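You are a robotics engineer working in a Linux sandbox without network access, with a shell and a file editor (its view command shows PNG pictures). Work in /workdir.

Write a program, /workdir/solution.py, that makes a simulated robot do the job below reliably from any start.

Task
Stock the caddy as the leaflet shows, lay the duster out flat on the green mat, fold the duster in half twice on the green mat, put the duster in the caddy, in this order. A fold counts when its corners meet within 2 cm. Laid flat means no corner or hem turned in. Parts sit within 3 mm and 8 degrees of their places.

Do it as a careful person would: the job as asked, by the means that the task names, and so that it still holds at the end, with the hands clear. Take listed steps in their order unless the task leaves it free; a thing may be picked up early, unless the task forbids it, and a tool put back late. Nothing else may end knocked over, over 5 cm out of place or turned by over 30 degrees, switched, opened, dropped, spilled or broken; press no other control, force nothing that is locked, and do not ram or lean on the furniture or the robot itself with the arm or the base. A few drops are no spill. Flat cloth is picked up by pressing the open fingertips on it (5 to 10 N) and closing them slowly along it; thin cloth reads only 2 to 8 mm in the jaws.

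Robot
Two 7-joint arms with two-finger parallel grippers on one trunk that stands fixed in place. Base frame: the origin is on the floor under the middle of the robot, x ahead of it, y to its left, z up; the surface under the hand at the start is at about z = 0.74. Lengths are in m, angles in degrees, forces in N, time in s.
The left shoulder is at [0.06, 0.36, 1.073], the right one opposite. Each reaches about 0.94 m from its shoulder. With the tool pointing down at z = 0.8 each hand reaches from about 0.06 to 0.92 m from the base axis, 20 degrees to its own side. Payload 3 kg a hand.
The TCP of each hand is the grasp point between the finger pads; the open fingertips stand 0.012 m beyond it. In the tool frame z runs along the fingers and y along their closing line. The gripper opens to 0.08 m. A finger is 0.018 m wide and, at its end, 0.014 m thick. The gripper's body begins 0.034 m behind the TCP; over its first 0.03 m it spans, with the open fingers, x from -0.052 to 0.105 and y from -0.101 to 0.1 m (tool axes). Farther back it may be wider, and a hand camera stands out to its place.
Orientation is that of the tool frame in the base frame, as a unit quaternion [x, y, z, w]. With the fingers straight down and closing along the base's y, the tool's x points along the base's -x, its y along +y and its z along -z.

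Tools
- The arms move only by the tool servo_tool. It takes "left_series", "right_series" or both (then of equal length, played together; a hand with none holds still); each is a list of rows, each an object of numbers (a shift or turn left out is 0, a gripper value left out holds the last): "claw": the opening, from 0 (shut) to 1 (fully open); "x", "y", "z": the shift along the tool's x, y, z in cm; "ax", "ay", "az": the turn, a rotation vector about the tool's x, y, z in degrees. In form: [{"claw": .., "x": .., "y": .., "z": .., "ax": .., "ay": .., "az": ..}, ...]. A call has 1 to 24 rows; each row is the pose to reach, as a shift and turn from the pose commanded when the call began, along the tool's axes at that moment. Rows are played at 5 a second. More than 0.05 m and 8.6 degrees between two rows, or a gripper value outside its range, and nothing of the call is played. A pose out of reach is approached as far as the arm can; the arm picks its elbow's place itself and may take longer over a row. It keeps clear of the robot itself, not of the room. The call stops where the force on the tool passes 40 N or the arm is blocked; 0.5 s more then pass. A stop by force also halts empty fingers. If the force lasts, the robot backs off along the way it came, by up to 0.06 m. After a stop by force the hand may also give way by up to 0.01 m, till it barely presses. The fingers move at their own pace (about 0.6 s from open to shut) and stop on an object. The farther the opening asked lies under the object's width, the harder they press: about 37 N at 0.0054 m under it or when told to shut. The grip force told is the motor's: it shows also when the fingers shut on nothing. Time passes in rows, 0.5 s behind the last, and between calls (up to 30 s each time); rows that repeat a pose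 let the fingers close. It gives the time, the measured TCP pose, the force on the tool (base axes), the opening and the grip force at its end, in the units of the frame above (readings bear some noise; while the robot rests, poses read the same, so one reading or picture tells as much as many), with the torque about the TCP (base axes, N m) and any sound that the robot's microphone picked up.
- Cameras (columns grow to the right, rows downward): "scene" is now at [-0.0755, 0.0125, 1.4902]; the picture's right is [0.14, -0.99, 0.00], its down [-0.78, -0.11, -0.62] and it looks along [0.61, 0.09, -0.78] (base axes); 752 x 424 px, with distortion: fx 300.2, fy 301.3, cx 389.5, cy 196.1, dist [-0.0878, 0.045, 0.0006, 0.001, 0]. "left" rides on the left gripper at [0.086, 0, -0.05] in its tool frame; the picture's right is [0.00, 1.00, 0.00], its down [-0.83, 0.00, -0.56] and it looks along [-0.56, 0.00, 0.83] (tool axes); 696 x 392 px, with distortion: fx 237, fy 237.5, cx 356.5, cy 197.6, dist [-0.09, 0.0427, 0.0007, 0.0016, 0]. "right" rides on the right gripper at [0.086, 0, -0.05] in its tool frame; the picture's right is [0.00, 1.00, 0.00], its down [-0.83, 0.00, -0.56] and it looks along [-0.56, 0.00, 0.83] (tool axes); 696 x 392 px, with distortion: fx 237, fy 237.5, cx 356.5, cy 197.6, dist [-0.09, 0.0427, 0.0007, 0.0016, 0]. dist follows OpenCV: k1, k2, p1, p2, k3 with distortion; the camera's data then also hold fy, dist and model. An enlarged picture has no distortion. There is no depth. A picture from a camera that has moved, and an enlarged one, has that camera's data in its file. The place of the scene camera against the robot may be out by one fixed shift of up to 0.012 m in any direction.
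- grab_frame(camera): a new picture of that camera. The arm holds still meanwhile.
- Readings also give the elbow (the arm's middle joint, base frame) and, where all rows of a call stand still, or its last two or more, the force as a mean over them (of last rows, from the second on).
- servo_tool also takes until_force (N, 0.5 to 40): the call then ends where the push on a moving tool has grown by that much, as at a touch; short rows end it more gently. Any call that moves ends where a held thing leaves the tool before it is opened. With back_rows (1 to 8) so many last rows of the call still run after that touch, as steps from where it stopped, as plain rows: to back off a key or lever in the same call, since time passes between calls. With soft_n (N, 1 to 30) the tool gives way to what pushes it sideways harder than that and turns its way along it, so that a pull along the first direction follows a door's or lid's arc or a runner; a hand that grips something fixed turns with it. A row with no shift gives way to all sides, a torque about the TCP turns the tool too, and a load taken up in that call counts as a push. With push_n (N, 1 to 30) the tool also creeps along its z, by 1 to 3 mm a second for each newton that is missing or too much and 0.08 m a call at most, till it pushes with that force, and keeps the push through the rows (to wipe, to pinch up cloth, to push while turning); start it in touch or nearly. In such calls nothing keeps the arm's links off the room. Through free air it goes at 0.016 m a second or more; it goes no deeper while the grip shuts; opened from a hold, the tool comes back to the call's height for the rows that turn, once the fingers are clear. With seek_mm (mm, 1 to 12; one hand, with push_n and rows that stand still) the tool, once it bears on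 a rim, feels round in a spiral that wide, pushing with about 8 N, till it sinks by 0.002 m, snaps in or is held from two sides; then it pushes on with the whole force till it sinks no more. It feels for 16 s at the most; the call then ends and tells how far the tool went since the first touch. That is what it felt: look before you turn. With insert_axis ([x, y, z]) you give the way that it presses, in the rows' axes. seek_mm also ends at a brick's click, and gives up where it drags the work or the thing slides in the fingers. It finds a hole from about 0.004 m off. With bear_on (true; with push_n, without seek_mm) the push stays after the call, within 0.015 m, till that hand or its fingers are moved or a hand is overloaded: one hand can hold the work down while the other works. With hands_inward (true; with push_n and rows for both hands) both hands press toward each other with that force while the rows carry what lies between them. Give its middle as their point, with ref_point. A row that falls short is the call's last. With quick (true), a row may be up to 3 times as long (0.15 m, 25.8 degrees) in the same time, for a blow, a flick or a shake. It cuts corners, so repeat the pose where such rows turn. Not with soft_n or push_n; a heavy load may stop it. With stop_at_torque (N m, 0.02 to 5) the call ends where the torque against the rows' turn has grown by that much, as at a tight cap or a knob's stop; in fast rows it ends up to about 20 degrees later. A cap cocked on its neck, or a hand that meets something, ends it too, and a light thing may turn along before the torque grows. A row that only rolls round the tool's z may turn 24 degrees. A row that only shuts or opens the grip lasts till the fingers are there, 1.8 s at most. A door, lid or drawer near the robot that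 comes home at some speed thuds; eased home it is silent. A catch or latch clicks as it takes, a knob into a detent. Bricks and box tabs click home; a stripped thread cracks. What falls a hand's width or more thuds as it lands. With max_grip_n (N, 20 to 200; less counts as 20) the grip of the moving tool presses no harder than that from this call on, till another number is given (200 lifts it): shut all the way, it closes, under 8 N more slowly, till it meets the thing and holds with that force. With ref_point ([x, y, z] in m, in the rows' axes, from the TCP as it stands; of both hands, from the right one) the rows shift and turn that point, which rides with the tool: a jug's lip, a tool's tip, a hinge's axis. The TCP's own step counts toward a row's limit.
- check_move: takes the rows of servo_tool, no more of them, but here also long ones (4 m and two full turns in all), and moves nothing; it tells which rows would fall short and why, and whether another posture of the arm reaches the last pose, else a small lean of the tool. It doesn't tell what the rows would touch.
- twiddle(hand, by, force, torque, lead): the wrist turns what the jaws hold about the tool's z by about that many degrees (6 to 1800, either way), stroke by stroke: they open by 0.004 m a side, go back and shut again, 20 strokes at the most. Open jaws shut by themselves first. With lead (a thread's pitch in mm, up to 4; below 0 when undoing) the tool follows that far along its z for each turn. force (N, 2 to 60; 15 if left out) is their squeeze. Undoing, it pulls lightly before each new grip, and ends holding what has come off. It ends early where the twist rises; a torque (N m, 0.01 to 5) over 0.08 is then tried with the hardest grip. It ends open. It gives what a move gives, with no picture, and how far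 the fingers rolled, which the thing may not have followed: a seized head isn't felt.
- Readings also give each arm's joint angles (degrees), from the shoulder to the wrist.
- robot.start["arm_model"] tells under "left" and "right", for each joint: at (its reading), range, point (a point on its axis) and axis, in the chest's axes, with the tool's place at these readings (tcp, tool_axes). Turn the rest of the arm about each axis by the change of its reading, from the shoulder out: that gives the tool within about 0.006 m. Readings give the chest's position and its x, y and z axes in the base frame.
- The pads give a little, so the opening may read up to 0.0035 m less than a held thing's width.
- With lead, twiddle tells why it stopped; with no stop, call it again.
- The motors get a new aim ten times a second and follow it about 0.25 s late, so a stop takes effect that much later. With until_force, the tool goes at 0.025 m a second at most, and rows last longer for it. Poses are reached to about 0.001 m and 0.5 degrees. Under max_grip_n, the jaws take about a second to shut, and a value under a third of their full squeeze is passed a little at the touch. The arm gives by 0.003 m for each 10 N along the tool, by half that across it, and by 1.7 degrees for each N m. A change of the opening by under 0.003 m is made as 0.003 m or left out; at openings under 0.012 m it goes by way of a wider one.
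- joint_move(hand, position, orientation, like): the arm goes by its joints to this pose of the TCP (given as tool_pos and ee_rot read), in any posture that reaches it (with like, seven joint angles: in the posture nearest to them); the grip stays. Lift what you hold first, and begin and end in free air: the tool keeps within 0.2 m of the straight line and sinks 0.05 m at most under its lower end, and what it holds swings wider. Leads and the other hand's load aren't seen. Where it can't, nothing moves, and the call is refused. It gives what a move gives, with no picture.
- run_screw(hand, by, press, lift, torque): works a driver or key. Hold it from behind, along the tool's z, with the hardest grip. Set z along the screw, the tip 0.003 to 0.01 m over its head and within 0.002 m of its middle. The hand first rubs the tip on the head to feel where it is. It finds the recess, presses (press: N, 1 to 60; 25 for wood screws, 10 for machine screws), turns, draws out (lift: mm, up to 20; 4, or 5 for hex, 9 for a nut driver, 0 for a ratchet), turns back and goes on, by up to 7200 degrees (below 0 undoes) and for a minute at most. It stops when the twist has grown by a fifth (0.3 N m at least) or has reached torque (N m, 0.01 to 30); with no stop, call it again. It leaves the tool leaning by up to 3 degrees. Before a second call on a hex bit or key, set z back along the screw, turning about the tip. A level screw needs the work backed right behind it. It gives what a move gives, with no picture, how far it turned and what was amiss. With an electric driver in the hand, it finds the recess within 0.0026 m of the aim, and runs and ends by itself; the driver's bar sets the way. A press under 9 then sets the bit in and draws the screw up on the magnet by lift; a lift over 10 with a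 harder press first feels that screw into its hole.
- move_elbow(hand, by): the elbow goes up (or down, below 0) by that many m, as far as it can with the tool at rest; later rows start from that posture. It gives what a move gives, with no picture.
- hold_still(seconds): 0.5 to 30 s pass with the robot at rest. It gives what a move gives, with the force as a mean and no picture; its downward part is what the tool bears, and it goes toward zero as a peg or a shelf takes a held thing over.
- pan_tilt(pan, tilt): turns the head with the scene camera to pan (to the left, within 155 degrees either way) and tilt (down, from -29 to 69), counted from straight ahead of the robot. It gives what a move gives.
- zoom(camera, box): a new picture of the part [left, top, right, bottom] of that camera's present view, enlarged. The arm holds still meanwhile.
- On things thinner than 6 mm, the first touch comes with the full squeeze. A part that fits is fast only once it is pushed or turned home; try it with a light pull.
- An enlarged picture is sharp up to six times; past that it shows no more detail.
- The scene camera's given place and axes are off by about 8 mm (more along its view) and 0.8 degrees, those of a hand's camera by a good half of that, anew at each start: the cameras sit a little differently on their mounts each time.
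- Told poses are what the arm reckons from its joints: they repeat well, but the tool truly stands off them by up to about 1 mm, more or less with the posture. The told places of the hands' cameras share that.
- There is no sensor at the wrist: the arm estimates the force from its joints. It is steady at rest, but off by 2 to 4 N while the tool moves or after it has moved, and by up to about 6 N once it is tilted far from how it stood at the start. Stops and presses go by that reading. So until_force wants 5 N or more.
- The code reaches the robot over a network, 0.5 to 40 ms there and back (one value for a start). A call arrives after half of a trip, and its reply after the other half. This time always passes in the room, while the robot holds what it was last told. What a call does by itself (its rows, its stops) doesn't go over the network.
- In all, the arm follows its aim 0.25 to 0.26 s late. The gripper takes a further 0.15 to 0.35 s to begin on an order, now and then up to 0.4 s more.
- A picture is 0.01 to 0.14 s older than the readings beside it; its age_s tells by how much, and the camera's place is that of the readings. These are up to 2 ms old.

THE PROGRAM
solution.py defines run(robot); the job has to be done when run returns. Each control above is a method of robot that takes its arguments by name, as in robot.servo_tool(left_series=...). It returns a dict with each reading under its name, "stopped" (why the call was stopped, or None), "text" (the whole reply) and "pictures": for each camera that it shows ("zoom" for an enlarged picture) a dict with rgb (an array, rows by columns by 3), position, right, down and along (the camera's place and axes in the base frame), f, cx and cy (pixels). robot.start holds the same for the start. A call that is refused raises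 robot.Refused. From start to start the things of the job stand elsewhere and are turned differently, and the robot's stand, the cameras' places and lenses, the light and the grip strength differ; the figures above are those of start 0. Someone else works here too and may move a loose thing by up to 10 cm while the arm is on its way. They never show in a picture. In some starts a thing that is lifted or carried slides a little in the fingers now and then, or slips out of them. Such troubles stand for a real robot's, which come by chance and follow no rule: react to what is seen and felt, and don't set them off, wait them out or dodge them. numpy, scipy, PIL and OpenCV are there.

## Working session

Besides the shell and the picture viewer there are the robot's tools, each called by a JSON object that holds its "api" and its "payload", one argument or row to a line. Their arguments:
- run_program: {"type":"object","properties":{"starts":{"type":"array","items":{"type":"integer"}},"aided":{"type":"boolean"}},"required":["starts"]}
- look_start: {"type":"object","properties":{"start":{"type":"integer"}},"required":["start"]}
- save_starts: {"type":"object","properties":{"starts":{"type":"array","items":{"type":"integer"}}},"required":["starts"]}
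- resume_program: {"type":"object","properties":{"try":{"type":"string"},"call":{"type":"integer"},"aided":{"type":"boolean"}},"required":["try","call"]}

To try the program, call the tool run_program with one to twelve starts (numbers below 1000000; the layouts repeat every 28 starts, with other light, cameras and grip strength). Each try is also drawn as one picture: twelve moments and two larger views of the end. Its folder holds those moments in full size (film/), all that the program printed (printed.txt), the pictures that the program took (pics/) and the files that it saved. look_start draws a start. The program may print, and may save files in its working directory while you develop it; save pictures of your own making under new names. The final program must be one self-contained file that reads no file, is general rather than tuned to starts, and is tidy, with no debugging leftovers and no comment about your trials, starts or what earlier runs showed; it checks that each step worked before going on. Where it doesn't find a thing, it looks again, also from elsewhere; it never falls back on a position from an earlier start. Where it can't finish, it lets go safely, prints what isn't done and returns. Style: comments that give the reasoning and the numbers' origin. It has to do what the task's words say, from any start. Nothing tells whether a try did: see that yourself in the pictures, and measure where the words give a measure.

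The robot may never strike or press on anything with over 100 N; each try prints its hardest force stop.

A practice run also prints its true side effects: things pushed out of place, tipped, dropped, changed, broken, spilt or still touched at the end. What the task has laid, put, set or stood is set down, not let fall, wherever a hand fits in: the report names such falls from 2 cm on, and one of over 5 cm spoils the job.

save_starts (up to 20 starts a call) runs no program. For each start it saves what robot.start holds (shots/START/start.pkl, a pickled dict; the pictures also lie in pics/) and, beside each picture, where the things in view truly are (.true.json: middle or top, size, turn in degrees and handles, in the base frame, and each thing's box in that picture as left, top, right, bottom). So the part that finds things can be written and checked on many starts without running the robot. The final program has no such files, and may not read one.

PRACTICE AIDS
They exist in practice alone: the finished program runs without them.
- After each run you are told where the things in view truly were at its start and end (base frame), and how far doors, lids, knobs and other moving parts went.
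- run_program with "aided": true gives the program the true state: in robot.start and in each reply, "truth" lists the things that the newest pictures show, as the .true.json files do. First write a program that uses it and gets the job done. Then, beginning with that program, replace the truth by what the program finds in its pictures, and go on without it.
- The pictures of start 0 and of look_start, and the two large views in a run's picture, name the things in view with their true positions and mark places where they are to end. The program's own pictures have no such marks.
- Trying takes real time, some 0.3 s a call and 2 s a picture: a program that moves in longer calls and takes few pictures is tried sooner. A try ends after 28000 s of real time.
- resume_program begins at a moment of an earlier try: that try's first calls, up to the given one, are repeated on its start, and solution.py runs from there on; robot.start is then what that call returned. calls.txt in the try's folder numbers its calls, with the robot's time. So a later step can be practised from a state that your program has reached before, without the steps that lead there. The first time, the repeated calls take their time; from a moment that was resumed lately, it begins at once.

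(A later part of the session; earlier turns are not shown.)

```bash
cd /workdir && wc -l src/*.py && cat src/65_duster.py
```

```text
    71 src/00_head.py
    67 src/10_geometry.py
    94 src/20_camera.py
   348 src/30_arm.py
   111 src/40_table.py
   144 src/45_caddy.py
   258 src/50_parts.py
   398 src/55_stock.py
   128 src/60_outline.py
   610 src/65_duster.py
    21 src/90_run.py
  2250 total


# ---------------------------------------------------------------------- handling the duster

# The fingers close along `inward` and end at `point`. If both start on the cloth, they pinch up a
# ridge of its top layer. To take an `edge` with all its layers, the outer finger starts on the mat and
# sweeps the edge up against the inner one: it then stands between the pads and falls out flat later.
Grip = namedtuple("Grip", "point inward opening edge", defaults=(False,))

HOLD = 0.025      # how much of a hem is taken between the pads
TIP_HOLD = 0.023  # how much of a tip is taken; from the side, a little less
SKIM = 0.0185     # the TCP's height at which the fingertips pass 2 mm over one layer on the mat
PRESS = 0.0136    # and the one at which they press on it with 7 N, the arm giving by 2 mm
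HOVER = 0.12      # from where a hand comes straight down
LAYER = 0.002     # what each further layer adds,
PRESSED_LAYER = 0.0012   # and when it is pressed
RAISED = 0.03     # a hem that is let go this high isn't creased by the fingertips, and falls out flat
LEAN = 0.018      # by how much it then falls forward
HEM_SPAN = SIDE - math.sqrt(2) * TIP_HOLD
DIAGONAL_SPAN = math.sqrt(2) * HEM_SPAN

# How the duster lies down from one corner, from opposite ones and from both ends of a hem: how far
# it hangs, how far apart the hands are at the most, its outline, and the pairs of grips that may
# follow, each with its closing line and the places it goes to. Places count from between the hands,
# along the way of laying and across it.
Outcome = namedtuple("Outcome", "hang span outline sequels")
KITE = Outcome(0.33, 0.0, [(0.03, -0.02), (0.03, 0.02), (-0.2, 0.08), (-0.33, 0), (-0.2, -0.08)],
               [[(0, [(0.015, 0)]), (0, [(-DIAGONAL_SPAN - 0.015, 0)])]])
TRIANGLE = Outcome(0.19, DIAGONAL_SPAN, [(0.015, -0.18), (0.015, 0.18), (-0.19, 0.03), (-0.19, -0.03)],
                   [[(90, [(0, side * (DIAGONAL_SPAN / 2 + 0.015))]), (0, [(-DIAGONAL_SPAN / 2 - 0.015, 0)])] for side in (-1, 1)])
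SQUARE = Outcome(SIDE - HOLD, HEM_SPAN, [(x, y) for x in (HOLD, HOLD - SIDE) for y in (-SIDE / 2, SIDE / 2)],
                 [[(0, [(x, side * (SIDE / 2 - 0.024)) for x in (0.015, HOLD - SIDE / 2, 1.5 * HOLD - SIDE)]) for side in (-1, 1)]])


def hem_grip(edge, inward, hold):
    return Grip(edge + hold * inward, inward, hold + 0.008, True)


def landing(grip):
    """Where the hand comes down. For an edge, that puts the inner finger where the fingers will end."""
    return grip.point - grip.edge * grip.opening / 2 * grip.inward


def tip_grips(tip, extra, stacked):
    """Ways of taking a tip, the best first: from the front, from half the side, and across it.
    Of corners that are stacked, a ridge takes the top one alone."""
    point = tip.point + (TIP_HOLD + extra) * tip.inward
    if stacked:
        return [Grip(point + 0.017 * tip.inward, way(heading(tip.inward) + off), 0.044) for off in (0, -30, 30, 90)]
    ways = [(TIP_HOLD + extra - 0.003 * bool(off), way(heading(tip.inward) + off)) for off in (0, -45, 45)]
    grips = [hem_grip(point - hold * inward, inward, hold) for hold, inward in ways]
    return grips + [Grip(point, leftward(tip.inward), 0.036)]


def hem_stroke(onward, lean):
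    """After a hem has been let go from on high, the back finger pushes it over, if it hasn't fallen, and
    then skims over it: where the jaws had doubled it, its edge stands up."""
    return [at((lean + ahead) * onward, -down) for ahead, down in ((0.008, 0), (0.014, RAISED), (0.026, RAISED), (0.033, RAISED), (0.04, RAISED))]


def closer(paths, slack):
    """The paths of two hands, brought nearer to each other by `slack`; that of one hand as it is."""
    if len(paths) == 1:
        return paths
    return {hand: [(p + slack / 2 * unit(q - p), R) for (p, R), (q, _) in zip(paths[hand], paths[other(hand)])] for hand in paths}


def station(xy, z, closing, tilt=0.0):
    """The tool's pose with this heading of its closing line, and its top tilted that way."""
    return at(xy, z), spin(tilt, at(way(closing + 90), 0)) @ downward(closing + 90)


def stations(grip, points=()):
    """Waypoints that begin where the fingers come down, and go on by these (xy, z, turn, tilt)."""
    return [station(xy, z, heading(grip.inward) + turn, *tilt) for xy, z, turn, *tilt in [(landing(grip), SKIM, 0), *points]]


def laying(outcome, widest):
    """The hands' way from on high to where they let go: (distance before the end, height, span).

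    At first they come down less steeply than the cloth is paid out, which drags its far end by some
    0.04 and so pulls it straight. Then they go more steeply, so that it is slack when they let go."""
    hang, span = outcome.hang, min(outcome.span, widest)
    ending = [(0.064, 0.135), (0.03, 0.07), (0.01, SKIM + RAISED)] if outcome is SQUARE else [(0.045, 0.038), (0.02, SKIM + LAYER), (0, SKIM + LAYER)]
    return [(hang + 0.05, max(hang + 0.045, 0.31), widest)] + [(*step, span) for step in [(hang + 0.05, hang + 0.03), (hang + 0.01, hang), *ending]]


class Duster:
    """Lays the duster out, folds it and puts it away, looking at it anew after every move."""

    LIMIT = 7   # the highest cost that is taken on: some 4 mm are then left to the nearest thing

    def __init__(self, rig, stocking):
        self.rig, self.stocking = rig, stocking
        self.shape, self.places = None, {}
        self.misses = 0      # pinches in a row that have come up empty
        self.setbacks = 0    # moves in a row that were to end as a square and didn't
        self.held = None     # where the hands let go of it last
        self.outcome = None  # and how it was to lie then
        self.creases = []    # the ways in which its folded edges face
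        self.rounds = 0      # moves in a row that have begun from a duster lying nearly open

    def run(self):
        """A fold that has come out badly can't be mended: the duster is then laid out anew."""
        self.look([0.28, -0.02])
        for _ in range(5):
            self.lay_flat()
            if self.fold_twice() and self.put_away():
                return
        raise Unfinished("the duster won't stay folded")

    def look(self, expected):
        self.shape = find_duster(self.rig, self.stocking.caddy, expected)
        return self.shape

    # Choosing hands and ways.

    def rate(self, options, opening=0.04):
        """The cost of each option, which has waypoints for one grip or for two, with the hands that
        suit it best; and for each of its grips that hand, its poses and its first posture."""
        rig, count, weighed = self.rig, len(options[0]), {}
        for hand, j, flip in itertools.product(HANDS, range(count), (0, 180)):
            roll = spin(flip)
            paths = [[(p, R @ roll) for p, R in option[j]] for option in options]
            paths = [[(at(path[0][0], HOVER), path[0][1])] + path for path in paths]
            weighed[hand, j, flip] = (paths, *rig.weigh(hand, paths, opening))
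        least, picks = np.full(len(options), np.inf), [None] * len(options)
        for hands, flips in itertools.product(itertools.permutations(HANDS, count), itertools.product((0, 180), repeat=count)):
            paths, costs, postures = zip(*(weighed[key] for key in zip(hands, range(count), flips)))
            if count == 2:
                gaps = arms_apart(*(rig.arms[hand].balls(q.reshape(-1, 7)) for hand, q in zip(hands, postures)))
                gap, berth = np.reshape(gaps, (2, len(options), -1)).min(2)
                costs += (np.maximum(np.interp(gap, [-0.1, 0.008, 0.02, 0.045], [100, 5.5, 4.5, 0]), np.interp(berth, [-0.03, 0.005, 0.03], [6.2, 4.8, 0])),)
            cost = 0.8 * np.max(costs, 0) + 0.2 * np.sum(costs, 0)
            for i in np.flatnonzero(cost < least):
                least[i], picks[i] = cost[i], [(hand, path[i][1:], q[i, 0]) for hand, path, q in zip(hands, paths, postures)]
        return least, picks

    def free(self, points):
        """Whether cloth can lie at all of these places."""
        points = np.array([at(point, 0.01) for point in points])
        return on_table(points, 0.012).all() and not self.stocking.caddy.in_tray(points).any() and all(solid.distance(points).min() > 0.01 for solid in self.rig.solids.values())

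    def places_for(self, outcome):
        """Where the duster can be laid down with this outcome, as (heading, end of the hands' way,
        middle, penalty), the best few for each heading. The penalty tells how hard the grips would be
        that are to follow, and grows a little with the distance from the mat's middle."""
        if outcome.hang not in self.places:
            if outcome is SQUARE:
                directions = [axis + off for axis in range(0, 360, 90) for off in (0, -6, 6, -12, 12)]
                centres = level_grid([0, 0], [0.027, 0.036], 0, 0.009)
            else:
                directions, centres = range(0, 360, 15), level_grid([0.02, 0], [0.08, 0.06], 0, 0.02)
            outline, places, sequels = np.array(outcome.outline), [], []
            for direction, centre in itertools.product(directions, centres[..., :2].reshape(-1, 2)):
                axes = np.array([way(direction), way(direction + 90)])
                end = centre - (outline.min(0) + outline.max(0)) / 2 @ axes
                points = end + outline @ axes
                if (np.abs(points) < MAT_HALF - 0.007).all() if outcome is SQUARE else self.free([*points, *points - 0.04 * axes[0]]):
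                    places.append((direction, end, centre))
                    sequels += [[[station(end + point @ axes, SKIM, direction + closing) for point in points] for closing, points in pair] for pair in outcome.sequels]
            costs = np.minimum(self.rate(sequels)[0], 20).reshape(len(places), -1)
            places = [(*place, (cost.min() + cost.mean()) / 2 + 10 * length(place[2])) for place, cost in zip(places, costs)]
            self.places[outcome.hang] = [place for _, group in itertools.groupby(places, lambda place: place[0])
                                         for place in sorted(group, key=lambda place: place[3])[:12 if outcome is SQUARE else 5]]
        return self.places[outcome.hang]

    def plan_lay(self, grips, outcome, widest):
        """The cost, place and hands for laying the duster down once it hangs from these grips."""
        middle, chord = np.mean([grip.point for grip in grips], 0), grips[-1].point - grips[0].point
        # On the way up two hands turn, so that the cloth leaves them without a twist: their closing
        # line comes to lie along a diagonal, but across a hem.
        across = heading(grips[0].inward) + 90 if outcome is KITE else heading(chord)
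        twists = [wrap(across + 90 * (outcome is not TRIANGLE) - heading(grip.inward), 180) for grip in grips]
        options, penalties, places = [], [], []
        for place, half_turn in itertools.product(self.places_for(outcome), (90, -90)):
            direction, end, _, penalty = place
            turn = wrap(direction + half_turn - across)
            # A hem is best turned over, so that what was doubled in the jaws comes to lie on top.
            flipped = way(direction - turn) @ (self.shape.middle - middle) > 0
            if abs(turn) < 135:
                steps = [(end - before * way(direction), z, span, 1) for before, z, span in laying(outcome, widest)]
                top, height = steps[0][:2]
                steps[:0] = [(middle + (top - middle) * share, height * rise, length(chord), share) for share, rise in ((0.1, 0.4), (0.5, 0.85), (1, 1))]
                options.append([stations(grip, [(xy + side * span / 2 * way(across + share * turn), z, share * (turn + twist))
                                                for xy, z, span, share in steps]) for grip, twist, side in zip(grips, twists, (-1, 1))])
                penalties.append(penalty + 0.005 * abs(turn) + (4 if outcome is SQUARE and not flipped else 0))
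                places.append(place)
        if not options:
            return np.inf, None, None
        costs, picks = self.rate(options)
        i = np.argmin(costs + penalties + 100 * (costs > self.LIMIT))
        return costs[i], places[i], picks[i]

    # Pinching and letting go.

    def has_cloth(self, hand):
        """One layer reads 1.5 mm, and empty jaws read nil."""
        return 0.0006 < self.rig.opening(hand) < 0.02

    def pinch(self, hand, grip, low):
        """Press the open fingertips on the cloth, or on a heap of it, and close them slowly."""
        rig = self.rig
        touched = rig.glide({hand: [low]}, 0.02, ease=1, until_force=8)
        if touched and "passed its limit" in touched:   # the other hand may have set that off
            touched = rig.glide({hand: [low]}, 0.02, ease=1, until_force=8)
        p, R = rig.pose(hand)
        p = p - (0.0025 if touched else SKIM - PRESS) * UP
        slide = at(grip.point - landing(grip), 0)
        shares = [(0, 0)] * 3 + [(k / 3, 0) for k in (1, 2, 3) if grip.edge] + [(1, min(k, 5) / 5) for k in range(1, 9)]
        rig.play({hand: [(p + slid * slide, R, (1 - shut) * grip.opening) for slid, shut in shares]})
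        rig.set_opening([hand], 0, 3)
        rig.glide({hand: [(rig.pose(hand)[0] + 0.001 * UP, R)]}, ease=1)   # which takes the push off
        return self.has_cloth(hand)

    def take(self, grips, hands):
        """Bring the hands over their grips and pinch the duster. If it has been moved, they stay empty."""
        rig, low = self.rig, {}
        for grip, (hand, path, _) in zip(grips, hands):
            tilt = 1.5 * grip.edge   # so that the finger on the mat and the one on the cloth press alike
            rise = (grip.opening / 2 + 0.014) * math.sin(math.radians(tilt))
            if (np.abs(path[0][0][:2]) > MAT_HALF + 0.01).any():
                rise += FELT * self.stocking.caddy.in_tray(path[0][0]) - MAT_TOP
            low[hand] = path[0][0] + rise * UP, spin(-tilt, at(leftward(grip.inward), 0)) @ path[0][1]
        # Each hand comes in by itself, well apart from the other; the last stretch they go together.
        middle = np.mean([p for p, _ in low.values()], 0)
        for grip, (hand, _, posture) in list(zip(grips, hands)) * 2:
            goal = at(low[hand][0] + (0.04 * unit(low[hand][0] - middle) if len(grips) == 2 else 0), HOVER), low[hand][1]
            if not rig.reached(hand, goal, 0.03):
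                rig.travel(hand, goal, posture, opening=grip.opening, alone=len(grips) == 1)
                if len(grips) == 2:
                    rig.straighten(hand, 0.3)
        rig.glide({hand: [(p + 0.065 * UP, R)] for hand, (p, R) in low.items()}, 0.15)
        if not all(rig.reached(hand, (p + 0.065 * UP, R)) for hand, (p, R) in low.items()):
< truncated lines 248-374 >
... 0)] if outcome is KITE else [])
        return place[2]

    # Mending it where it lies.

    def reach(self, points, closings, opening, rest=0):
        """Take a hand along these (xy, z) with the first of the closing lines that comes easily.
        Returns the hand, or None if neither can."""
        rig, points = self.rig, [(points[0][0], SKIM + 0.08), (points[0][0], SKIM + 0.012), *points]
        costs, picks = self.rate([[[station(xy, z, line) for xy, z in points]] for line in closings], opening)
        best = np.argmin(costs + 0.3 * np.arange(len(costs)))
        (hand, path, posture), = picks[best]
        if costs[best] > self.LIMIT or not rig.travel(hand, path[0], posture, opening=opening):
            return None
        rig.glide({hand: path[1:2]}, 0.15)
        rig.glide({hand: path[2:]}, 0.04, ease=1, rest=rest)
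        return hand

    def leave(self, hand):
        if hand:
            p, R = self.rig.pose(hand)
            self.rig.glide({hand: [(at(p, SKIM + 0.08), R)]}, 0.12)

    def smooth(self):
        """Stroke outwards, just over the cloth, wherever a hem or a corner may lie turned in on top."""
        shape, low = self.shape, SKIM - 0.0005
        for k in np.flatnonzero(shape.lengths < SIDE - 0.003):
            along, missing = unit(shape.sides[k]), SIDE + 0.005 - shape.lengths[k]
            for corner, outward in ((shape.corners[k], -along), (shape.corners[k - 3], along)):
                edge = corner + 0.05 * leftward(along)
                ends = [(edge - (missing + 0.02) * outward, low), (edge + (missing + 0.01) * outward, low)]
                self.leave(self.reach(ends, heading(outward) + np.array([90, 65, 115, 40, 140]), 0.06))
        for k in np.flatnonzero(shape.shortfalls > 0.0085):
            corner, outward = shape.corners[k], unit(shape.corners[k] - shape.middle)
            ends = [(corner - (2 * shape.shortfalls[k] + 0.03) * outward, low), (corner + 0.008 * outward, low)]
            self.leave(self.reach(ends, heading(outward) + np.array([0, 30, -30, 60, -60, 90]), 0.002))

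    def iron(self):
        """Corners that have been in the jaws curl up, and would turn in when the duster is folded.
        The shut fingertips stroke each of them outwards and press it down."""
        shape = self.shape
        for corner in sorted(shape.corners, key=lambda corner: corner[1]):
            outward = unit(corner - shape.middle)
            points = [(corner - 0.05 * outward, SKIM), (corner - 0.013 * outward, SKIM - 0.001), (corner - 0.012 * outward, PRESS + 0.0004)]
            self.leave(self.reach(points, heading(outward) + np.array([0, 45, -45, 22, -22, 90, 68, -68]), 0.002))
        self.look(shape.middle)

    def unroll(self, shortfall):
        """A corner that is turned under rolls out when the cloth over it is pressed and drawn inwards."""
        shape = self.shape
        for corner in shape.corners[shape.shortfalls > shortfall]:
            outward = unit(corner - shape.middle)
            points = [(corner - inset * outward, z) for inset, z in ((0.022, SKIM + 0.002), (0.022, PRESS + 0.0015), (0.052, PRESS + 0.001), (0.016, PRESS + 0.001))]
            self.leave(self.reach(points, heading(outward) + np.array([0, 45, -45, 22, -22, 90, 68, -68]), 0.002))
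        if shape.shortfalls.max() > shortfall:
            self.look(shape.middle)

    def draw_onto_mat(self):
        """Press on the side that is to lead and draw the duster till it lies well within the mat."""
        low, high = self.shape.outline.min(0), self.shape.outline.max(0)
        limit = np.maximum(MAT_HALF - 0.008, (high - low) / 2)
        shift = np.maximum(0, -limit - low) - np.maximum(0, high - limit)
        if not self.on_mat(0.001) and length(shift) > 0.001:
            start = self.shape.middle + 0.1 * unit(shift)
            self.leave(self.reach([(start, SKIM), (start, PRESS), (start + shift, PRESS)], heading(shift) + np.array([90, 65, 115, 40, 140]), 0.07))
            self.look(self.shape.middle)

    def peel(self):
        """Where a triangle's two halves cover each other, so do the corners at its apex, and a pinch
        would take both. A fingertip draws the upper one back."""
        shape, outward = self.shape, leftward(unit(self.held[1] - self.held[0]))
        outward *= np.sign((shape.middle - self.held[0]) @ outward)
        start, low = shape.outline[np.argmax(shape.outline @ outward)] - 0.04 * outward, PRESS + 1.6 * PRESSED_LAYER
        self.leave(self.reach([(start, SKIM + LAYER), (start, low), (start - 0.045 * outward, low)], heading(outward) + np.arange(0, 180, 30), 0.002))

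    def hem_flaws(self):
        """By how many times its allowance the area or a side falls short.

        With its thickness, the flat duster shows 5 mm larger than it is, and so 4 % in area. A hem that
        is turned in or stands on edge takes 10 mm or more off a side."""
        return max((1.04 - self.shape.area / SIDE ** 2) / 0.037, (SIDE + 0.005 - self.shape.lengths.min()) / 0.012)

    def flaws(self):
        """A corner that only curls up stays within 10 mm of where the hems meet; one that is turned in doesn't."""
        return max(self.hem_flaws(), self.shape.shortfalls.max() / 0.0105)

    def on_mat(self, margin=-0.002):
        """The outline shows 2.5 mm outside the cloth."""
        return (np.abs(self.shape.outline) <= MAT_HALF - margin).all()

    def flat(self):
        return self.flaws() <= 1 and self.on_mat()

    def mend(self):
        """Smooth the duster for as long as that helps, lay its corners down, and draw it onto the mat.
        True if it lies flat there."""
        before = np.inf
        while self.shape.area > 0.84 * SIDE ** 2 and 0.82 < self.flaws() < 0.85 * before:
            before = self.flaws()
            self.smooth()
            self.look(self.shape.middle)
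        if self.hem_flaws() > 1.3 or (np.ptp(self.shape.outline, axis=0) > 2 * MAT_HALF + 0.002).any():
            return False
        self.unroll(0.0105)
        if self.flaws() > 1.15:
            return False
        self.draw_onto_mat()
        self.iron()
        self.unroll(0.007)
        self.draw_onto_mat()
        return self.flat()

    def lay_flat(self):
        self.misses = 0
        for _ in range(40):
            if self.shape.area > 0.75 * SIDE ** 2:
                self.setbacks = 0
            if not self.misses and self.mend():
                return
            if self.outcome is TRIANGLE and self.shape.area < 0.535 * SIDE ** 2 and self.misses % 2 == 0:
                self.peel()
                self.look(self.shape.middle)
            self.spread()
        raise Unfinished("the duster won't lie flat")

    # Folding it.

    def fold(self, choices, pause, stroke):
        """Make the fold that comes easiest. Each choice has grips with their waypoints, the ways the
        creases will face, and a penalty. The hands rest before the waypoint `pause`.
        False if the arms can't do it."""
        costs, picks = self.rate([[stations(grip, steps) for grip, steps in moves] for moves, _, _ in choices])
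        order = [i for i in np.argsort(costs + [penalty for _, _, penalty in choices]) if costs[i] <= self.LIMIT]
        if not order:
            self.misses += 1
            return False
        best = order[self.misses // 2 % len(order)]
        (moves, creases, _), hands, middle = choices[best], picks[best], self.shape.middle
        if self.take([grip for grip, _ in moves], hands):
            paths = {hand: path for hand, path, _ in hands}
            if self.carry({hand: path[1:pause] for hand, path in paths.items()}, 0.1, ease=4, rest=4):
                if pause:
                    self.carry({hand: path[pause:] for hand, path in paths.items()}, 0.08, ease=3)
                self.let_go(paths, *stroke(creases[-1]))
                self.creases, middle = creases, np.mean([path[-1][0][:2] for path in paths.values()], 0)
            else:
                self.put_back(hands)
        self.look(middle)
        return True

    def from_hem(self, point):
        """How far the point is from the hem that was held last, whose corners tend to curl up."""
        return 0.0 if self.held is None else length(point - self.held.mean(0))

    def fold_first(self):
        """Both hands pinch up the middle line, so that the halves hang level with each other, and lay
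        them down together. The half that lay ahead ends underneath."""
        shape, choices, opening = self.shape, [], 0.044
        for k, ahead, back in itertools.product(range(4), (0.04, 0.075), (0.19, 0.15)):
            # As in laying it out: (distance before the end, height), first dragging and then with slack.
            steps = [(ahead, 0.05), (0.1, 0.14), (back, 0.145), (back, 0.135), (back - 0.02, 0.118), (0.07, 0.095), (0.045, 0.075), (0.03, 0.06), (LEAN, SKIM + RAISED)]
            a, b = shape.middles[k - 1], shape.middles[k - 3]
            line, moves = unit(b - a), []
            onward = -leftward(line)
            for end, inward in ((a, line), (b, -line)):
                grip = Grip(end + 0.0234 * inward, onward, opening)
                moves.append((grip, [(grip.point + (ahead - before) * onward - 0.001 * inward, z, 0) for before, z in steps]))
            if back - 0.17 < shape.middle @ onward + ahead < 0.125:
                choices.append((moves, [onward], 40 * (0.19 - back) + 10 * ahead - 20 * self.from_hem(shape.middles[k])))
        return self.fold(choices, 4, lambda crease: (hem_stroke(crease, LEAN),))

    def fold_second(self):
        """One hand carries a short edge, both layers of it, over onto the other.

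        It takes the edge near the corners, so that they don't hang down and turn in. Its arch is high
        and it tilts, so that the fingertips don't crease the cloth, and it lets go from on high."""
        shape, choices, hold = self.shape, [], 0.028
        crease = shape.facing(self.creases[0])
        arch = [(0.06, 0.036, 0), (0.2, 0.065, 0.3), (0.4, 0.082, 0.8), (0.6, 0.078, 1), (0.8, 0.062, 1), (1, 0.05, 1)]   # shares of the way and the tilt; height
        for k, tilt in itertools.product(((crease + 1) % 4, (crease + 3) % 4), (35, 20, 0)):
            start, end = (shape.middles[i] - 0.02 * self.creases[0] for i in (k, k - 2))
            onward = unit(end - start)
            grip = hem_grip(shape.nearest(start), leftward(unit(shape.sides[k])), hold)
            goal = end - (hold + 0.011 - TIP * math.sin(math.radians(tilt))) * onward
            choices.append(([(grip, [(grip.point + (goal - grip.point) * share, z, 0, part * tilt) for share, z, part in arch])], [self.creases[0], -onward],
                            2 * onward[1] - 20 * self.from_hem(start) + 0.25 * (35 - tilt)))
        return self.fold(choices, None, lambda crease: ([at(-0.02 * crease, 0.005)], 0.025))

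    def pat(self):
        """The top layer's corner stands up where the four lie on each other. Skimming over it from the
        middle lays it down and draws it straight, and a press takes the spring out of all four."""
        shape, (first, second) = self.shape, self.creases
        corner, floor = shape.corners[np.argmin(shape.corners @ (first + second))], self.stocking.caddy.floor(shape.middle) - MAT_TOP
        outward, end, high = unit(-0.2 * first - second), corner + 0.012 * first, SKIM + floor + 0.005
        self.leave(self.reach([(end - 0.07 * outward, high), (end, high)], heading(outward) + np.array([90, 60, 120, 30, 150, 15, 165, 0]), 0.004))
        spot, low = corner + 0.022 * unit(first + second), PRESS + floor + 3 * PRESSED_LAYER + 0.0005
        self.leave(self.reach([(spot, low + 0.01), (spot, low)], heading(first + second) + np.array([0, 22, -22, 45, -45]), 0.012, rest=5))
        self.look(shape.middle)

    def neat(self, long, leeway=0.0):
        """Whether the outline is a rectangle, half the duster's size wide and this long. Its thickness
        adds 3 mm, and edges that miss each other by 2 cm add 1 cm more."""
        shape, sizes = self.shape, np.array([SIDE / 2, long]) + 0.003
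        return (np.abs(np.sort(shape.lengths) - np.repeat(sizes, 2)).max() < 0.011 + leeway
                and abs(shape.area - sizes.prod()) / sizes.sum() < 0.0035 + leeway / 2)

    def fold_twice(self):
        """True once the duster lies on the mat in four even layers."""
        for _ in range(10):
            if len(self.creases) == 2:
                self.pat()
                return self.neat(SIDE / 2) and self.on_mat()
            if not ((self.neat(SIDE) and self.fold_second()) if self.creases else (self.flat() and self.fold_first())):
                break
        return False

    # Putting it away.

    def stow(self):
        """Lift the folded duster till it hangs free, and lay it down in the tray. False if the arms can't.

        The hand takes the middle of the second crease, or else the corner where the creases meet: all
        four layers are then in the jaws, and hang straight down from them."""
        shape, caddy, hold, choices = self.shape, self.stocking.caddy, 0.034, []
        middle, low = caddy.place(caddy.TRAY_MIDDLE - [0.012, 0], 0)[:2], SKIM + FELT - MAT_TOP + 3 * LAYER
        side, corner = shape.facing(self.creases[1]), shape.corners[np.argmax(shape.corners @ sum(self.creases))]
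        for edge, inward, half, facings, penalty in ((shape.middles[side], leftward(unit(shape.sides[side])), SIDE / 4, (90, -90), 0),
                                                     (corner, unit(shape.middle - corner), SIDE / math.sqrt(8), (135, 45, -135, -45), 3)):
            grip, hang = hem_grip(shape.nearest(edge), inward, hold), 2 * half - hold
            for onward in (way(caddy.turn + facing) for facing in facings):
                turn, top = wrap(heading(onward) - heading(-inward)), hang + TIP + RIM + 0.012
                end, back = middle + (half - hold + 0.022) * onward, grip.point + 0.02 * inward
                over = end - (hang + 0.035) * onward
                steps = [(grip.point - 0.004 * inward, 0.036, 0), (back, hang + 0.01, 0), (back, top, 0), ((back + over) / 2, top, turn / 2), (over, top, turn)]
                steps += [(end - before * onward, z, turn) for before, z in ((hang + 0.008, FELT + hang + 0.004), (0.045, low + 0.025), (0.015, low + 0.003), (0, low))]
                choices.append(([(grip, steps)], [way(heading(crease) + turn) for crease in self.creases], penalty + 0.01 * abs(turn)))
        return self.fold(choices, 6, lambda crease: ())

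    def put_away(self):
        """True once the duster lies in the tray, still folded."""
        for _ in range(5):
            if self.stocking.caddy.in_tray(self.shape.outline, -0.004).all():
                self.pat()
                return self.neat(SIDE / 2, 0.007)
            if not self.neat(SIDE / 2, 0.004):
                return False
            self.stocking.follow_caddy()
            if not self.stow():
                return False
        return False
```

```bash
cd /workdir && cat src/90_run.py && cat mk.sh && cat dev/dbg.py dev/k0.py dev/s5.py dev/w1.py dev/w2.py
```

```text
# ----------------------------------------------------------------------------------- the job

def run(robot):
    rig, stocking, left_to_do = Rig(robot), None, "the caddy isn't stocked, and the duster isn't folded and put away"
    try:
        find_table(rig)
        hand = min(HANDS, key=lambda each: length(rig.arms[each].shoulder[:2] - Stocking.FIELD[0]))
        calibrate(rig, hand, move_mat=True)
        stocking = Stocking(rig, hand)
        stocking.run()
        left_to_do = "the duster isn't folded and put away"
        calibrate(rig, other(hand), move_mat=False)
        Duster(rig, stocking).run()
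    except Unfinished as reason:
        if stocking and len(rig.loads[stocking.hand]):
            stocking.put_down(stocking.held.part)
        print("Not done: %s, because %s." % (left_to_do, reason))
    for hand in HANDS:
        rig.park(hand)
#!/bin/bash
# usage: mk.sh [dev files...]  -> solution.py
cd /workdir; cat src/*.py "$@" > solution.py; mkdir -p /tmp/chk; cd /tmp/chk
python3 - <<'PY'
import runpy, builtins, ast, symtable
g = runpy.run_path('/workdir/solution.py'); src = open('/workdir/solution.py').read()
def walk(t):
    for s in t.get_symbols():
        if s.is_global() and s.is_referenced() and s.get_name() not in g and not hasattr(builtins, s.get_name()): print('UNDEFINED', t.get_name(), s.get_name())
    for c in t.get_children(): walk(c)
walk(symtable.symtable(src, 'solution.py', 'exec')); print('built', src.count('\n'), 'lines; run' if 'run' in g else 'lines; NO run')
PY

# ======================================================================= development only
import pickle, time
np.set_printoptions(precision=4, suppress=True, linewidth=200)
LOG = open("log.txt", "w", buffering=1)
T0 = time.time()
def log(*a): print(*a, file=LOG)
_call = Rig.call
def call(self, name, **k):
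    r = _call(self, name, **k)
    self.n = getattr(self, "n", 0) + 1
    if r.get("truth"): self.truth = r["truth"]
    if r.get("stopped") or "short" in r.get("text", ""):
        log("   call", self.n, name, "|", " ".join(l for l in r.get("text", r["stopped"]).split("\n") if not l.startswith(("left_", "right_", "t:", "chest", "head", "left joints", "right joints", "stops so")))[:150], [(h, (self.pose(h)[0] * 1000).round().tolist(), self.force(h).round().tolist()) for h in HANDS if h + "_series" in k])
    return r
Rig.call = call
VIEWS = []
_view = Rig.view
def view(self, camera, picture):
    v = _view(self, camera, picture)
    VIEWS.append(dict(camera=camera, picture=picture, origin=self.origin.copy(), axes=self.axes.copy(), mounts=dict(self.mounts), grey=self.greys[camera],
                      truth=getattr(self, "truth", None), last={k: x for k, x in self.last.items() if k not in ("pictures", "truth", "text")}, tag=getattr(self, "tag", "")))
    return v
Rig.view = view
def dump(): pickle.dump(VIEWS, open("views.pkl", "wb"))
def thing(rig, n):
    for t in getattr(rig, "truth", None) or []:
        if t["name"] == n: return t
def T(rig, p): return (np.array(p) - rig.origin) @ rig.axes
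def corners(rig): return T(rig, thing(rig, "duster")["own_corners"])
def gaps(rig, tag):
    t = thing(rig, "duster")
    if t is None: return log(tag, "no truth")
    K = corners(rig); log(tag, "open", t["lies_open"], "top %.3f" % (t["top_z"] - .74), (K * 1000).round().astype(int).tolist(), "gaps", [int(1000 * length(K[i] - K[j])) for i in range(4) for j in range(i)])
def state(rig, h, tag=""):
    L = rig.last; log(tag, "t", L["t"], "real %.0f" % (time.time() - T0), h, rig.pose(h)[0], "F", rig.force(h).round(1), "w", L[h + "_width"], "g", L[h + "_grip_force"], "q", L[h + "_joint angles"])
def resumed(robot, start):
    s0 = pickle.load(open("/workdir/shots/%d/start.pkl" % (start % 28), "rb"))
    if "arm_model" not in robot.start:
        r = robot.hold_still(seconds=0.5)
        class Wrap:
            def __getattr__(s, n): return getattr(robot, n)
        w = Wrap(); w.start = dict(r, arm_model=s0["arm_model"], pictures=s0["pictures"]); return w
    return robot
# cloth-only development: the caddy is not stocked, but the planner treats it as stocked
SHOTS = []
def tile(im, tag):
    s = min(300 / im.shape[1], 300 / im.shape[0]); im = cv2.resize(im, None, fx=s, fy=s, interpolation=cv2.INTER_AREA)
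    cv2.putText(im, tag, (3, 14), 0, .45, (0, 0, 0), 3); cv2.putText(im, tag, (3, 14), 0, .45, (0, 255, 255), 1); SHOTS.append(im)
    cv2.imwrite("t%02d.jpg" % len(SHOTS), im); return im
def marks(im, P, col, r=2, text=None):
    for k, p in enumerate(P):
        u = (int((0.25 - (p[1] - CEN[1]) ) * 600), int((0.25 - (p[0] - CEN[0])) * 600)); cv2.circle(im, u, r, col, -1 if r < 4 else 1)
        if text: cv2.putText(im, str(k), (u[0] + 4, u[1] - 3), 0, .4, col, 1)
CEN = [0.06, 0.0]
_shape_in = shape_in
LAST = {}
def shape_in(view, *a):
    LAST["view"] = view; return _shape_in(view, *a)
_look = Duster.look
def look(self, expected):
    rig = self.rig; rig.tag = "top"; s = _look(self, expected); rig.tag = ""; VIEWS[-1]["held"] = self.held
    CEN[:] = [0.05, 0.0] if s.middle[1] < 0.2 and s.middle[0] < 0.2 else s.middle
    rgb, seen = LAST["view"].colours(level_grid(CEN, 0.25, 0.004, 1 / 600)); im = np.ascontiguousarray((rgb * seen[..., None]).astype(np.uint8)[::-1, ::-1, ::-1])
    t = thing(rig, "duster"); LAST["K"] = corners(rig) if t else None
    if t: marks(im, corners(rig), (255, 0, 0), 2, True)
    log("%6.1f" % rig.last["t"], "call", rig.n, "LOOK area %.3f" % (s.area / SIDE ** 2), "mid", (s.middle * 1000).round(), "sides", (s.lengths * 1000).round(), "short", (s.shortfalls * 1000).round(), "real %.0f" % (time.time() - T0))
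    gaps(rig, "        truth")
    LAST["im"] = tile(im, "%d c%d a%.2f o%s" % (len(SHOTS) + 1, rig.n, s.area / SIDE ** 2, t and t["lies_open"])); return s
Duster.look = look
_take = Duster.take
def take(self, grips, hands):
    for g, (h, _, _) in zip(grips, hands): marks(LAST["im"], [g.point], (0, 0, 255) if h == "right" else (0, 255, 0), 5)
    cv2.imwrite("t%02d.jpg" % len(SHOTS), LAST["im"])
    r = _take(self, grips, hands); rig = self.rig
    log("%6.1f" % rig.last["t"], "call", rig.n, "take", r, [(h, (g.point * 1000).round().tolist(), "slide" if g.edge else "tip", round(rig.opening(h) * 1000, 1)) for g, (h, _, _) in zip(grips, hands)]); return r
Duster.take = take
_pl = Duster.plan_lay
def pl(self, grips, outcome, span):
    t = time.process_time(); r = _pl(self, grips, outcome, span)
    if r[0] < 1e9 or len(grips) == 2: log("        plan", len(grips), "span %.3f->%.3f" % (length(grips[0].point - grips[-1].point), span), "KITE" if outcome is KITE else "TRI" if outcome is TRIANGLE else "SQUARE", "cost %.1f" % r[0], r[1] and (r[1][0], r[1][2].round(3).tolist(), round(float(r[1][3]), 1)), "cpu %.1f" % (time.process_time() - t))
    return r
Duster.plan_lay = pl
_pf = Duster.fold
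def pf(self, choices, *a):
    costs = self.rate([[stations(grip, steps) for grip, steps in moves] for moves, _, _ in choices])[0]
    log("        plan fold", [(int(i), choices[i][1][-1].round(1).tolist(), round(float(costs[i]), 1), round(float(choices[i][2]), 1)) for i in np.argsort(costs + [c[2] for c in choices])[:3]]); return _pf(self, choices, *a)
Duster.fold = pf
_lg = Duster.let_go
def lg(self, strokes, *a):
    log("        let go", "span %.3f" % length(self.rig.pose("left")[0] - self.rig.pose("right")[0]) if len(strokes) == 2 else "", [(h, round(self.rig.opening(h) * 1000, 1), (self.rig.pose(h)[0] * 1000).round().tolist()) for h in strokes]); return _lg(self, strokes, *a)
Duster.let_go = lg
_pinch = Duster.pinch
def pinch(self, hand, grip, low):
    r = _pinch(self, hand, grip, low); rig = self.rig
    log("        pinch", hand, r, "w %.1f z %.1f" % (1000 * rig.opening(hand), 1000 * rig.pose(hand)[0][2]), "F", rig.force(hand).round(), "open %.0f" % (1000 * grip.opening)); return r
Duster.pinch = pinch
def cloth_setup(robot):
    rig = Rig(robot); find_table(rig)
    hand = min(HANDS, key=lambda h: length(rig.arms[h].shoulder[:2] - [0.05, 0.33])); rig.park(other(hand))
    views = calibrate(rig, hand, True); log("fine", rig.origin, heading(rig.axes[:, 0]), rig.mounts[hand])
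    s = Stocking(rig, hand); s.seated = list(PARTS); s.set_caddy(caddy_in(views) or Caddy([0.01, 0.306], 0)); v = look_from(rig, [hand], [0.15, 0.3, 0], 0.42); lf = leaflet_in(views + [v]); log("leaflet", lf and lf.centre); rig.solids["leaflet"] = lf or rig.solids["leaflet"]
    rig.solids["unseen"] = block([0.15, 0.47], [0.2, 0.56], 0.1)
    rig.park(hand); calibrate(rig, other(hand), False); log("second", rig.mounts[other(hand)])
    pickle.dump(dict(origin=rig.origin, axes=rig.axes, mounts=rig.mounts, greys=rig.greys, caddy=(s.caddy.middle, s.caddy.turn), leaflet=vars(rig.solids['leaflet']), hand=hand, start={k: v for k, v in robot.start.items() if k != "pictures"}), open("setup.pkl", "wb"))
    return rig, s
def cloth_resume(robot, run):
    d = pickle.load(open("/workdir/runs/%s/setup.pkl" % run, "rb")); r = robot.hold_still(seconds=0.5)
    class Wrap:
        def __getattr__(s, n): return getattr(robot, n)
    w = Wrap(); w.start = dict(r, arm_model=d["start"]["arm_model"]); rig = Rig(w); rig.n = 1
    rig.set_frame(d["origin"], d["axes"]); rig.mounts, rig.greys = d["mounts"], d["greys"]; keep_out(rig)
    s = Stocking(rig, d["hand"]); s.seated = list(PARTS); s.set_caddy(Caddy(*d["caddy"])); rig.solids["unseen"] = block([0.15, 0.47], [0.2, 0.56], 0.1)
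    rig.solids["leaflet"] = Solid(**d["leaflet"]); pickle.dump(d, open("setup.pkl", "wb"))
    return rig, s

_c3 = Rig.call
def c3(self, name, **k):
    r = _c3(self, name, **k)
    if "meet the other arm" in r.get("text", ""): log("        model gap %.3f" % arms_apart(*(self.arms[h].balls(self.joints(h)) for h in HANDS))[0][0], [((self.pose(h)[0] * 1000).round().tolist(), self.last[h + "_joint angles"]) for h in HANDS])
    return r
Rig.call = c3
_tips = Shape.tips
def tips(self, held):
    out = _tips(self, held); K = LAST.get("K")
    if K is not None: log("        tips", [((t.point * 1000).round().astype(int).tolist(), round(float(t.chance), 2), "c%d:%d" % (np.argmin(np.linalg.norm(K[:, :2] - t.point, axis=1)), 1000 * np.linalg.norm(K[:, :2] - t.point, axis=1).min())) for t in sorted(out, key=lambda t: -t.chance)[:5]])
    return out
Shape.tips = tips
TRUTH = {}
NAMES = [p.name for p in PARTS]
_c2 = Rig.call
def call2(self, name, **k):
    r = _c2(self, name, **k)
    for t in r.get("truth") or []:
        if t["name"] in NAMES + ["duster"]: TRUTH[t["name"]] = t
        if t["name"] == "caddy" and "top" in t: TRUTH["caddy"] = t
    return r
Rig.call = call2
def tinfo(rig, placed):
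    t = TRUTH.get(placed.part.name)
    return "" if t is None else "err %s tilt %s" % (((placed.point(stature(placed.part) / 2) - T(rig, t["centre"])) * 1000).round(1), t.get("tilt"))
def show(r, rig): return "%s score %.2f up %s %s" % ((r.foot * 1000).round(), r.score, r.upright(), tinfo(rig, r)) if isinstance(r, Placed) else r
def traced(name):
    f = getattr(Stocking, name)
    def g(self, *a, **k):
        rig = self.rig; who = getattr(a[0], "part", a[0]).name if a and name != "look_over" else ""
        if name != "best_place": rig.tag = name + " " + who
        r = f(self, *a, **k); extra = ""
        if name == "measure":
            h = self.in_hand(); p = rig.pose(self.hand)[0]; t = TRUTH.get(who); c = TRUTH.get("caddy")
            extra = "foot-hole %s tilt %.1f grip %.1f %s" % (((h.foot - self.caddy.hole(h.part)) * 1000).round(1), np.degrees(np.arccos(min(1, h.axes[2, 2]))), 1000 * (p[2] - h.foot[2] - h.part.grip), tinfo(rig, h))
        log("%6.1f" % rig.last["t"], name, who, "->", show(r, rig), extra); return r
    setattr(Stocking, name, g)
for n in "survey search best_place approach grasp measure insert check_seat stand_up put_down".split(): traced(n)
_fih = find_in_hand
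def find_in_hand(e, v, R, d):
    r = _fih(e, v, R, d); log("        in hand score %.2f moved" % r.score, ((r.foot - e.foot) * 1000).round(1), "turned %.1f" % angle_between(r.axes, e.axes)); return r
import os
def variant():
    for i in range(1000):
        try: os.mkdir("/workdir/ctr/%d" % i); return i
        except FileExistsError: pass
DEV = dict(cap=850, scap=420, lenient=False, stock=True)
def noted(name):
    f = getattr(Duster, name)
    def g(self, *a):
        log("        " + name, *a); return f(self, *a)
    setattr(Duster, name, g)
for name in ("smooth", "peel", "put_away", "iron"): noted(name)
_reach = Duster.reach
def reach_(self, *a, **k):
    r = _reach(self, *a, **k)
    if r is None: log("        no reach")
    return r
Duster.reach = reach_
_spread = Duster.spread
def spread_(self):
    if self.rig.last["t"] > DEV["cap"]: raise Unfinished("time cap")
    return _spread(self)
Duster.spread = spread_
def stack(d, tag):
    if not thing(d.rig, "duster"): return
    K = corners(d.rig) * 1000; D = K[:, None] - K; u, v = d.creases; A = K[d.order]
    log("RESULT %s gap %d (%d) " % (tag, np.linalg.norm(D, axis=2).max(), np.linalg.norm(D[..., :2], axis=2).max()) + ' '.join('(%d,%d,z%d)' % ((a - A[0])[:2] @ u, (a - A[0])[:2] @ v, a[2]) for a in A), "area %.3f" % (d.shape.area / SIDE ** 2), (d.shape.lengths * 1000).round().astype(int).tolist(), (d.shape.shortfalls * 1000).round().astype(int).tolist())
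_lf = Duster.lay_flat
def lf(self):
    _lf(self); log("FLAT", self.rig.n)
    if thing(self.rig, "duster"): F = corners(self.rig)[:, :2]; self.F = F - F.mean(0)
Duster.lay_flat = lf
_f0 = Duster.fold
def f0(self, *a):
    n = self.creases; r = _f0(self, *a)
    if self.creases is not n:
        if len(n) < 2: log("FOLD%d" % len(self.creases), self.rig.n, self.creases[-1])
        if len(n) == 1 and hasattr(self, "F"):
            u, v = self.creases; self.order = np.argsort([(3 if p @ u > 0 else 2) if p @ v > 0 else (0 if p @ u > 0 else 1) for p in self.F])
        if len(n): stack(self, "fold2" if len(n) == 1 else "stow")
    return r
Duster.fold = f0
_pat = Duster.pat
def pat(self):
    _pat(self)
    if hasattr(self, "order"): stack(self, "  pat")
Duster.pat = pat
_neat = Duster.neat
def neat(self, *a):
    r = _neat(self, *a)
    if not r: log("RESULT NOT NEAT", a, "area %.3f" % (self.shape.area / SIDE ** 2), (self.shape.lengths * 1000).round())
    return r or DEV["lenient"]
Duster.neat = neat
_srun = Stocking.run
def srun(self):
    try:
        if not DEV["stock"]: raise Unfinished("skipped")
        _srun(self); log("STOCKED t %.0f" % self.rig.last["t"])
    except Unfinished as e:
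        log("STOCKING FAILED", e); print("stocking failed:", e)
        if len(self.rig.loads[self.hand]): self.put_down(self.held.part)
        if self.caddy is None: self.survey()
        self.seated = list(PARTS); self.set_caddy(self.caddy)
Stocking.run = srun
_appr = Stocking.approach
def appr(self, placed):
    if self.rig.last["t"] > DEV["scap"]: raise Unfinished("time cap")
    return _appr(self, placed)
Stocking.approach = appr
_cal = calibrate
def calibrate(rig, hand, move_mat):
    r = _cal(rig, hand, move_mat); log("fine" if move_mat else "second", rig.origin, heading(rig.axes[:, 0]), rig.mounts[hand]); return r
_run = run
def run(robot):
    try:
        lines = open("/workdir/dev/variants.txt").read().strip().split("\n"); V = variant() % len(lines); log("VARIANT", V, lines[V]); v = eval("dict(%s)" % lines[V]); DEV.update(v)
        for t in robot.start.get("truth") or []:
            if t["name"] in NAMES: TRUTH[t["name"]] = t
        _run(robot)
    finally: dump(); log("real %.0f" % (time.time() - T0))

# experiments: several hoists of the folded duster on the mat, then into the tray
DEV.update(trials=[], drop=[], cloth=True)
_drun = Duster.run
def drun(self):
    if DEV["cloth"]: _drun(self)
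Duster.run = drun
# induced slips: the named parts are let fall on their way to the hole
import random
_ins = Stocking.insert
def ins(self, part):
    rig, hand = self.rig, self.hand
    if part.name.split()[-1] in DEV["drop"] or part.name.split()[0] in DEV["drop"]:
        DEV["drop"] = [n for n in DEV["drop"] if n not in part.name.split()[:1] + part.name.split()[-1:]]
        R, posture = self.grips[1]; goal = (self.caddy.hole(part) + (self.SLIDE + 0.005) * UP - R @ self.held.foot, R)
        path = rig.route(hand, goal, posture, rig.opening(hand))[0]; k = random.randint(2, 10); p, S = path[k]
        log("        route top %.3f" % max(p[2] for p, _ in path))
        rig.glide({hand: path[:k] + [(p, spin(random.choice((-25, 25)), S[:, 1]) @ S)]}, 0.1); rig.set_opening([hand], 0.06); rig.set_opening([hand], 0)
        log("DROPPED", part.name, (rig.pose(hand)[0] * 1000).round())
    return _ins(self, part)
Stocking.insert = ins
traced("pick_up")
_c4 = Rig.call
def c4(self, name, **k):
    r = _c4(self, name, **k)
    if "seek_mm" in k: log("        SEEK", " ".join(l for l in r.get("text", "").split("\n") if not l.startswith(("left_", "right_", "t:", "chest", "head", "left joints", "right joints", "stops so")))[:300], r["stopped"])
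    return r
Rig.call = c4
```

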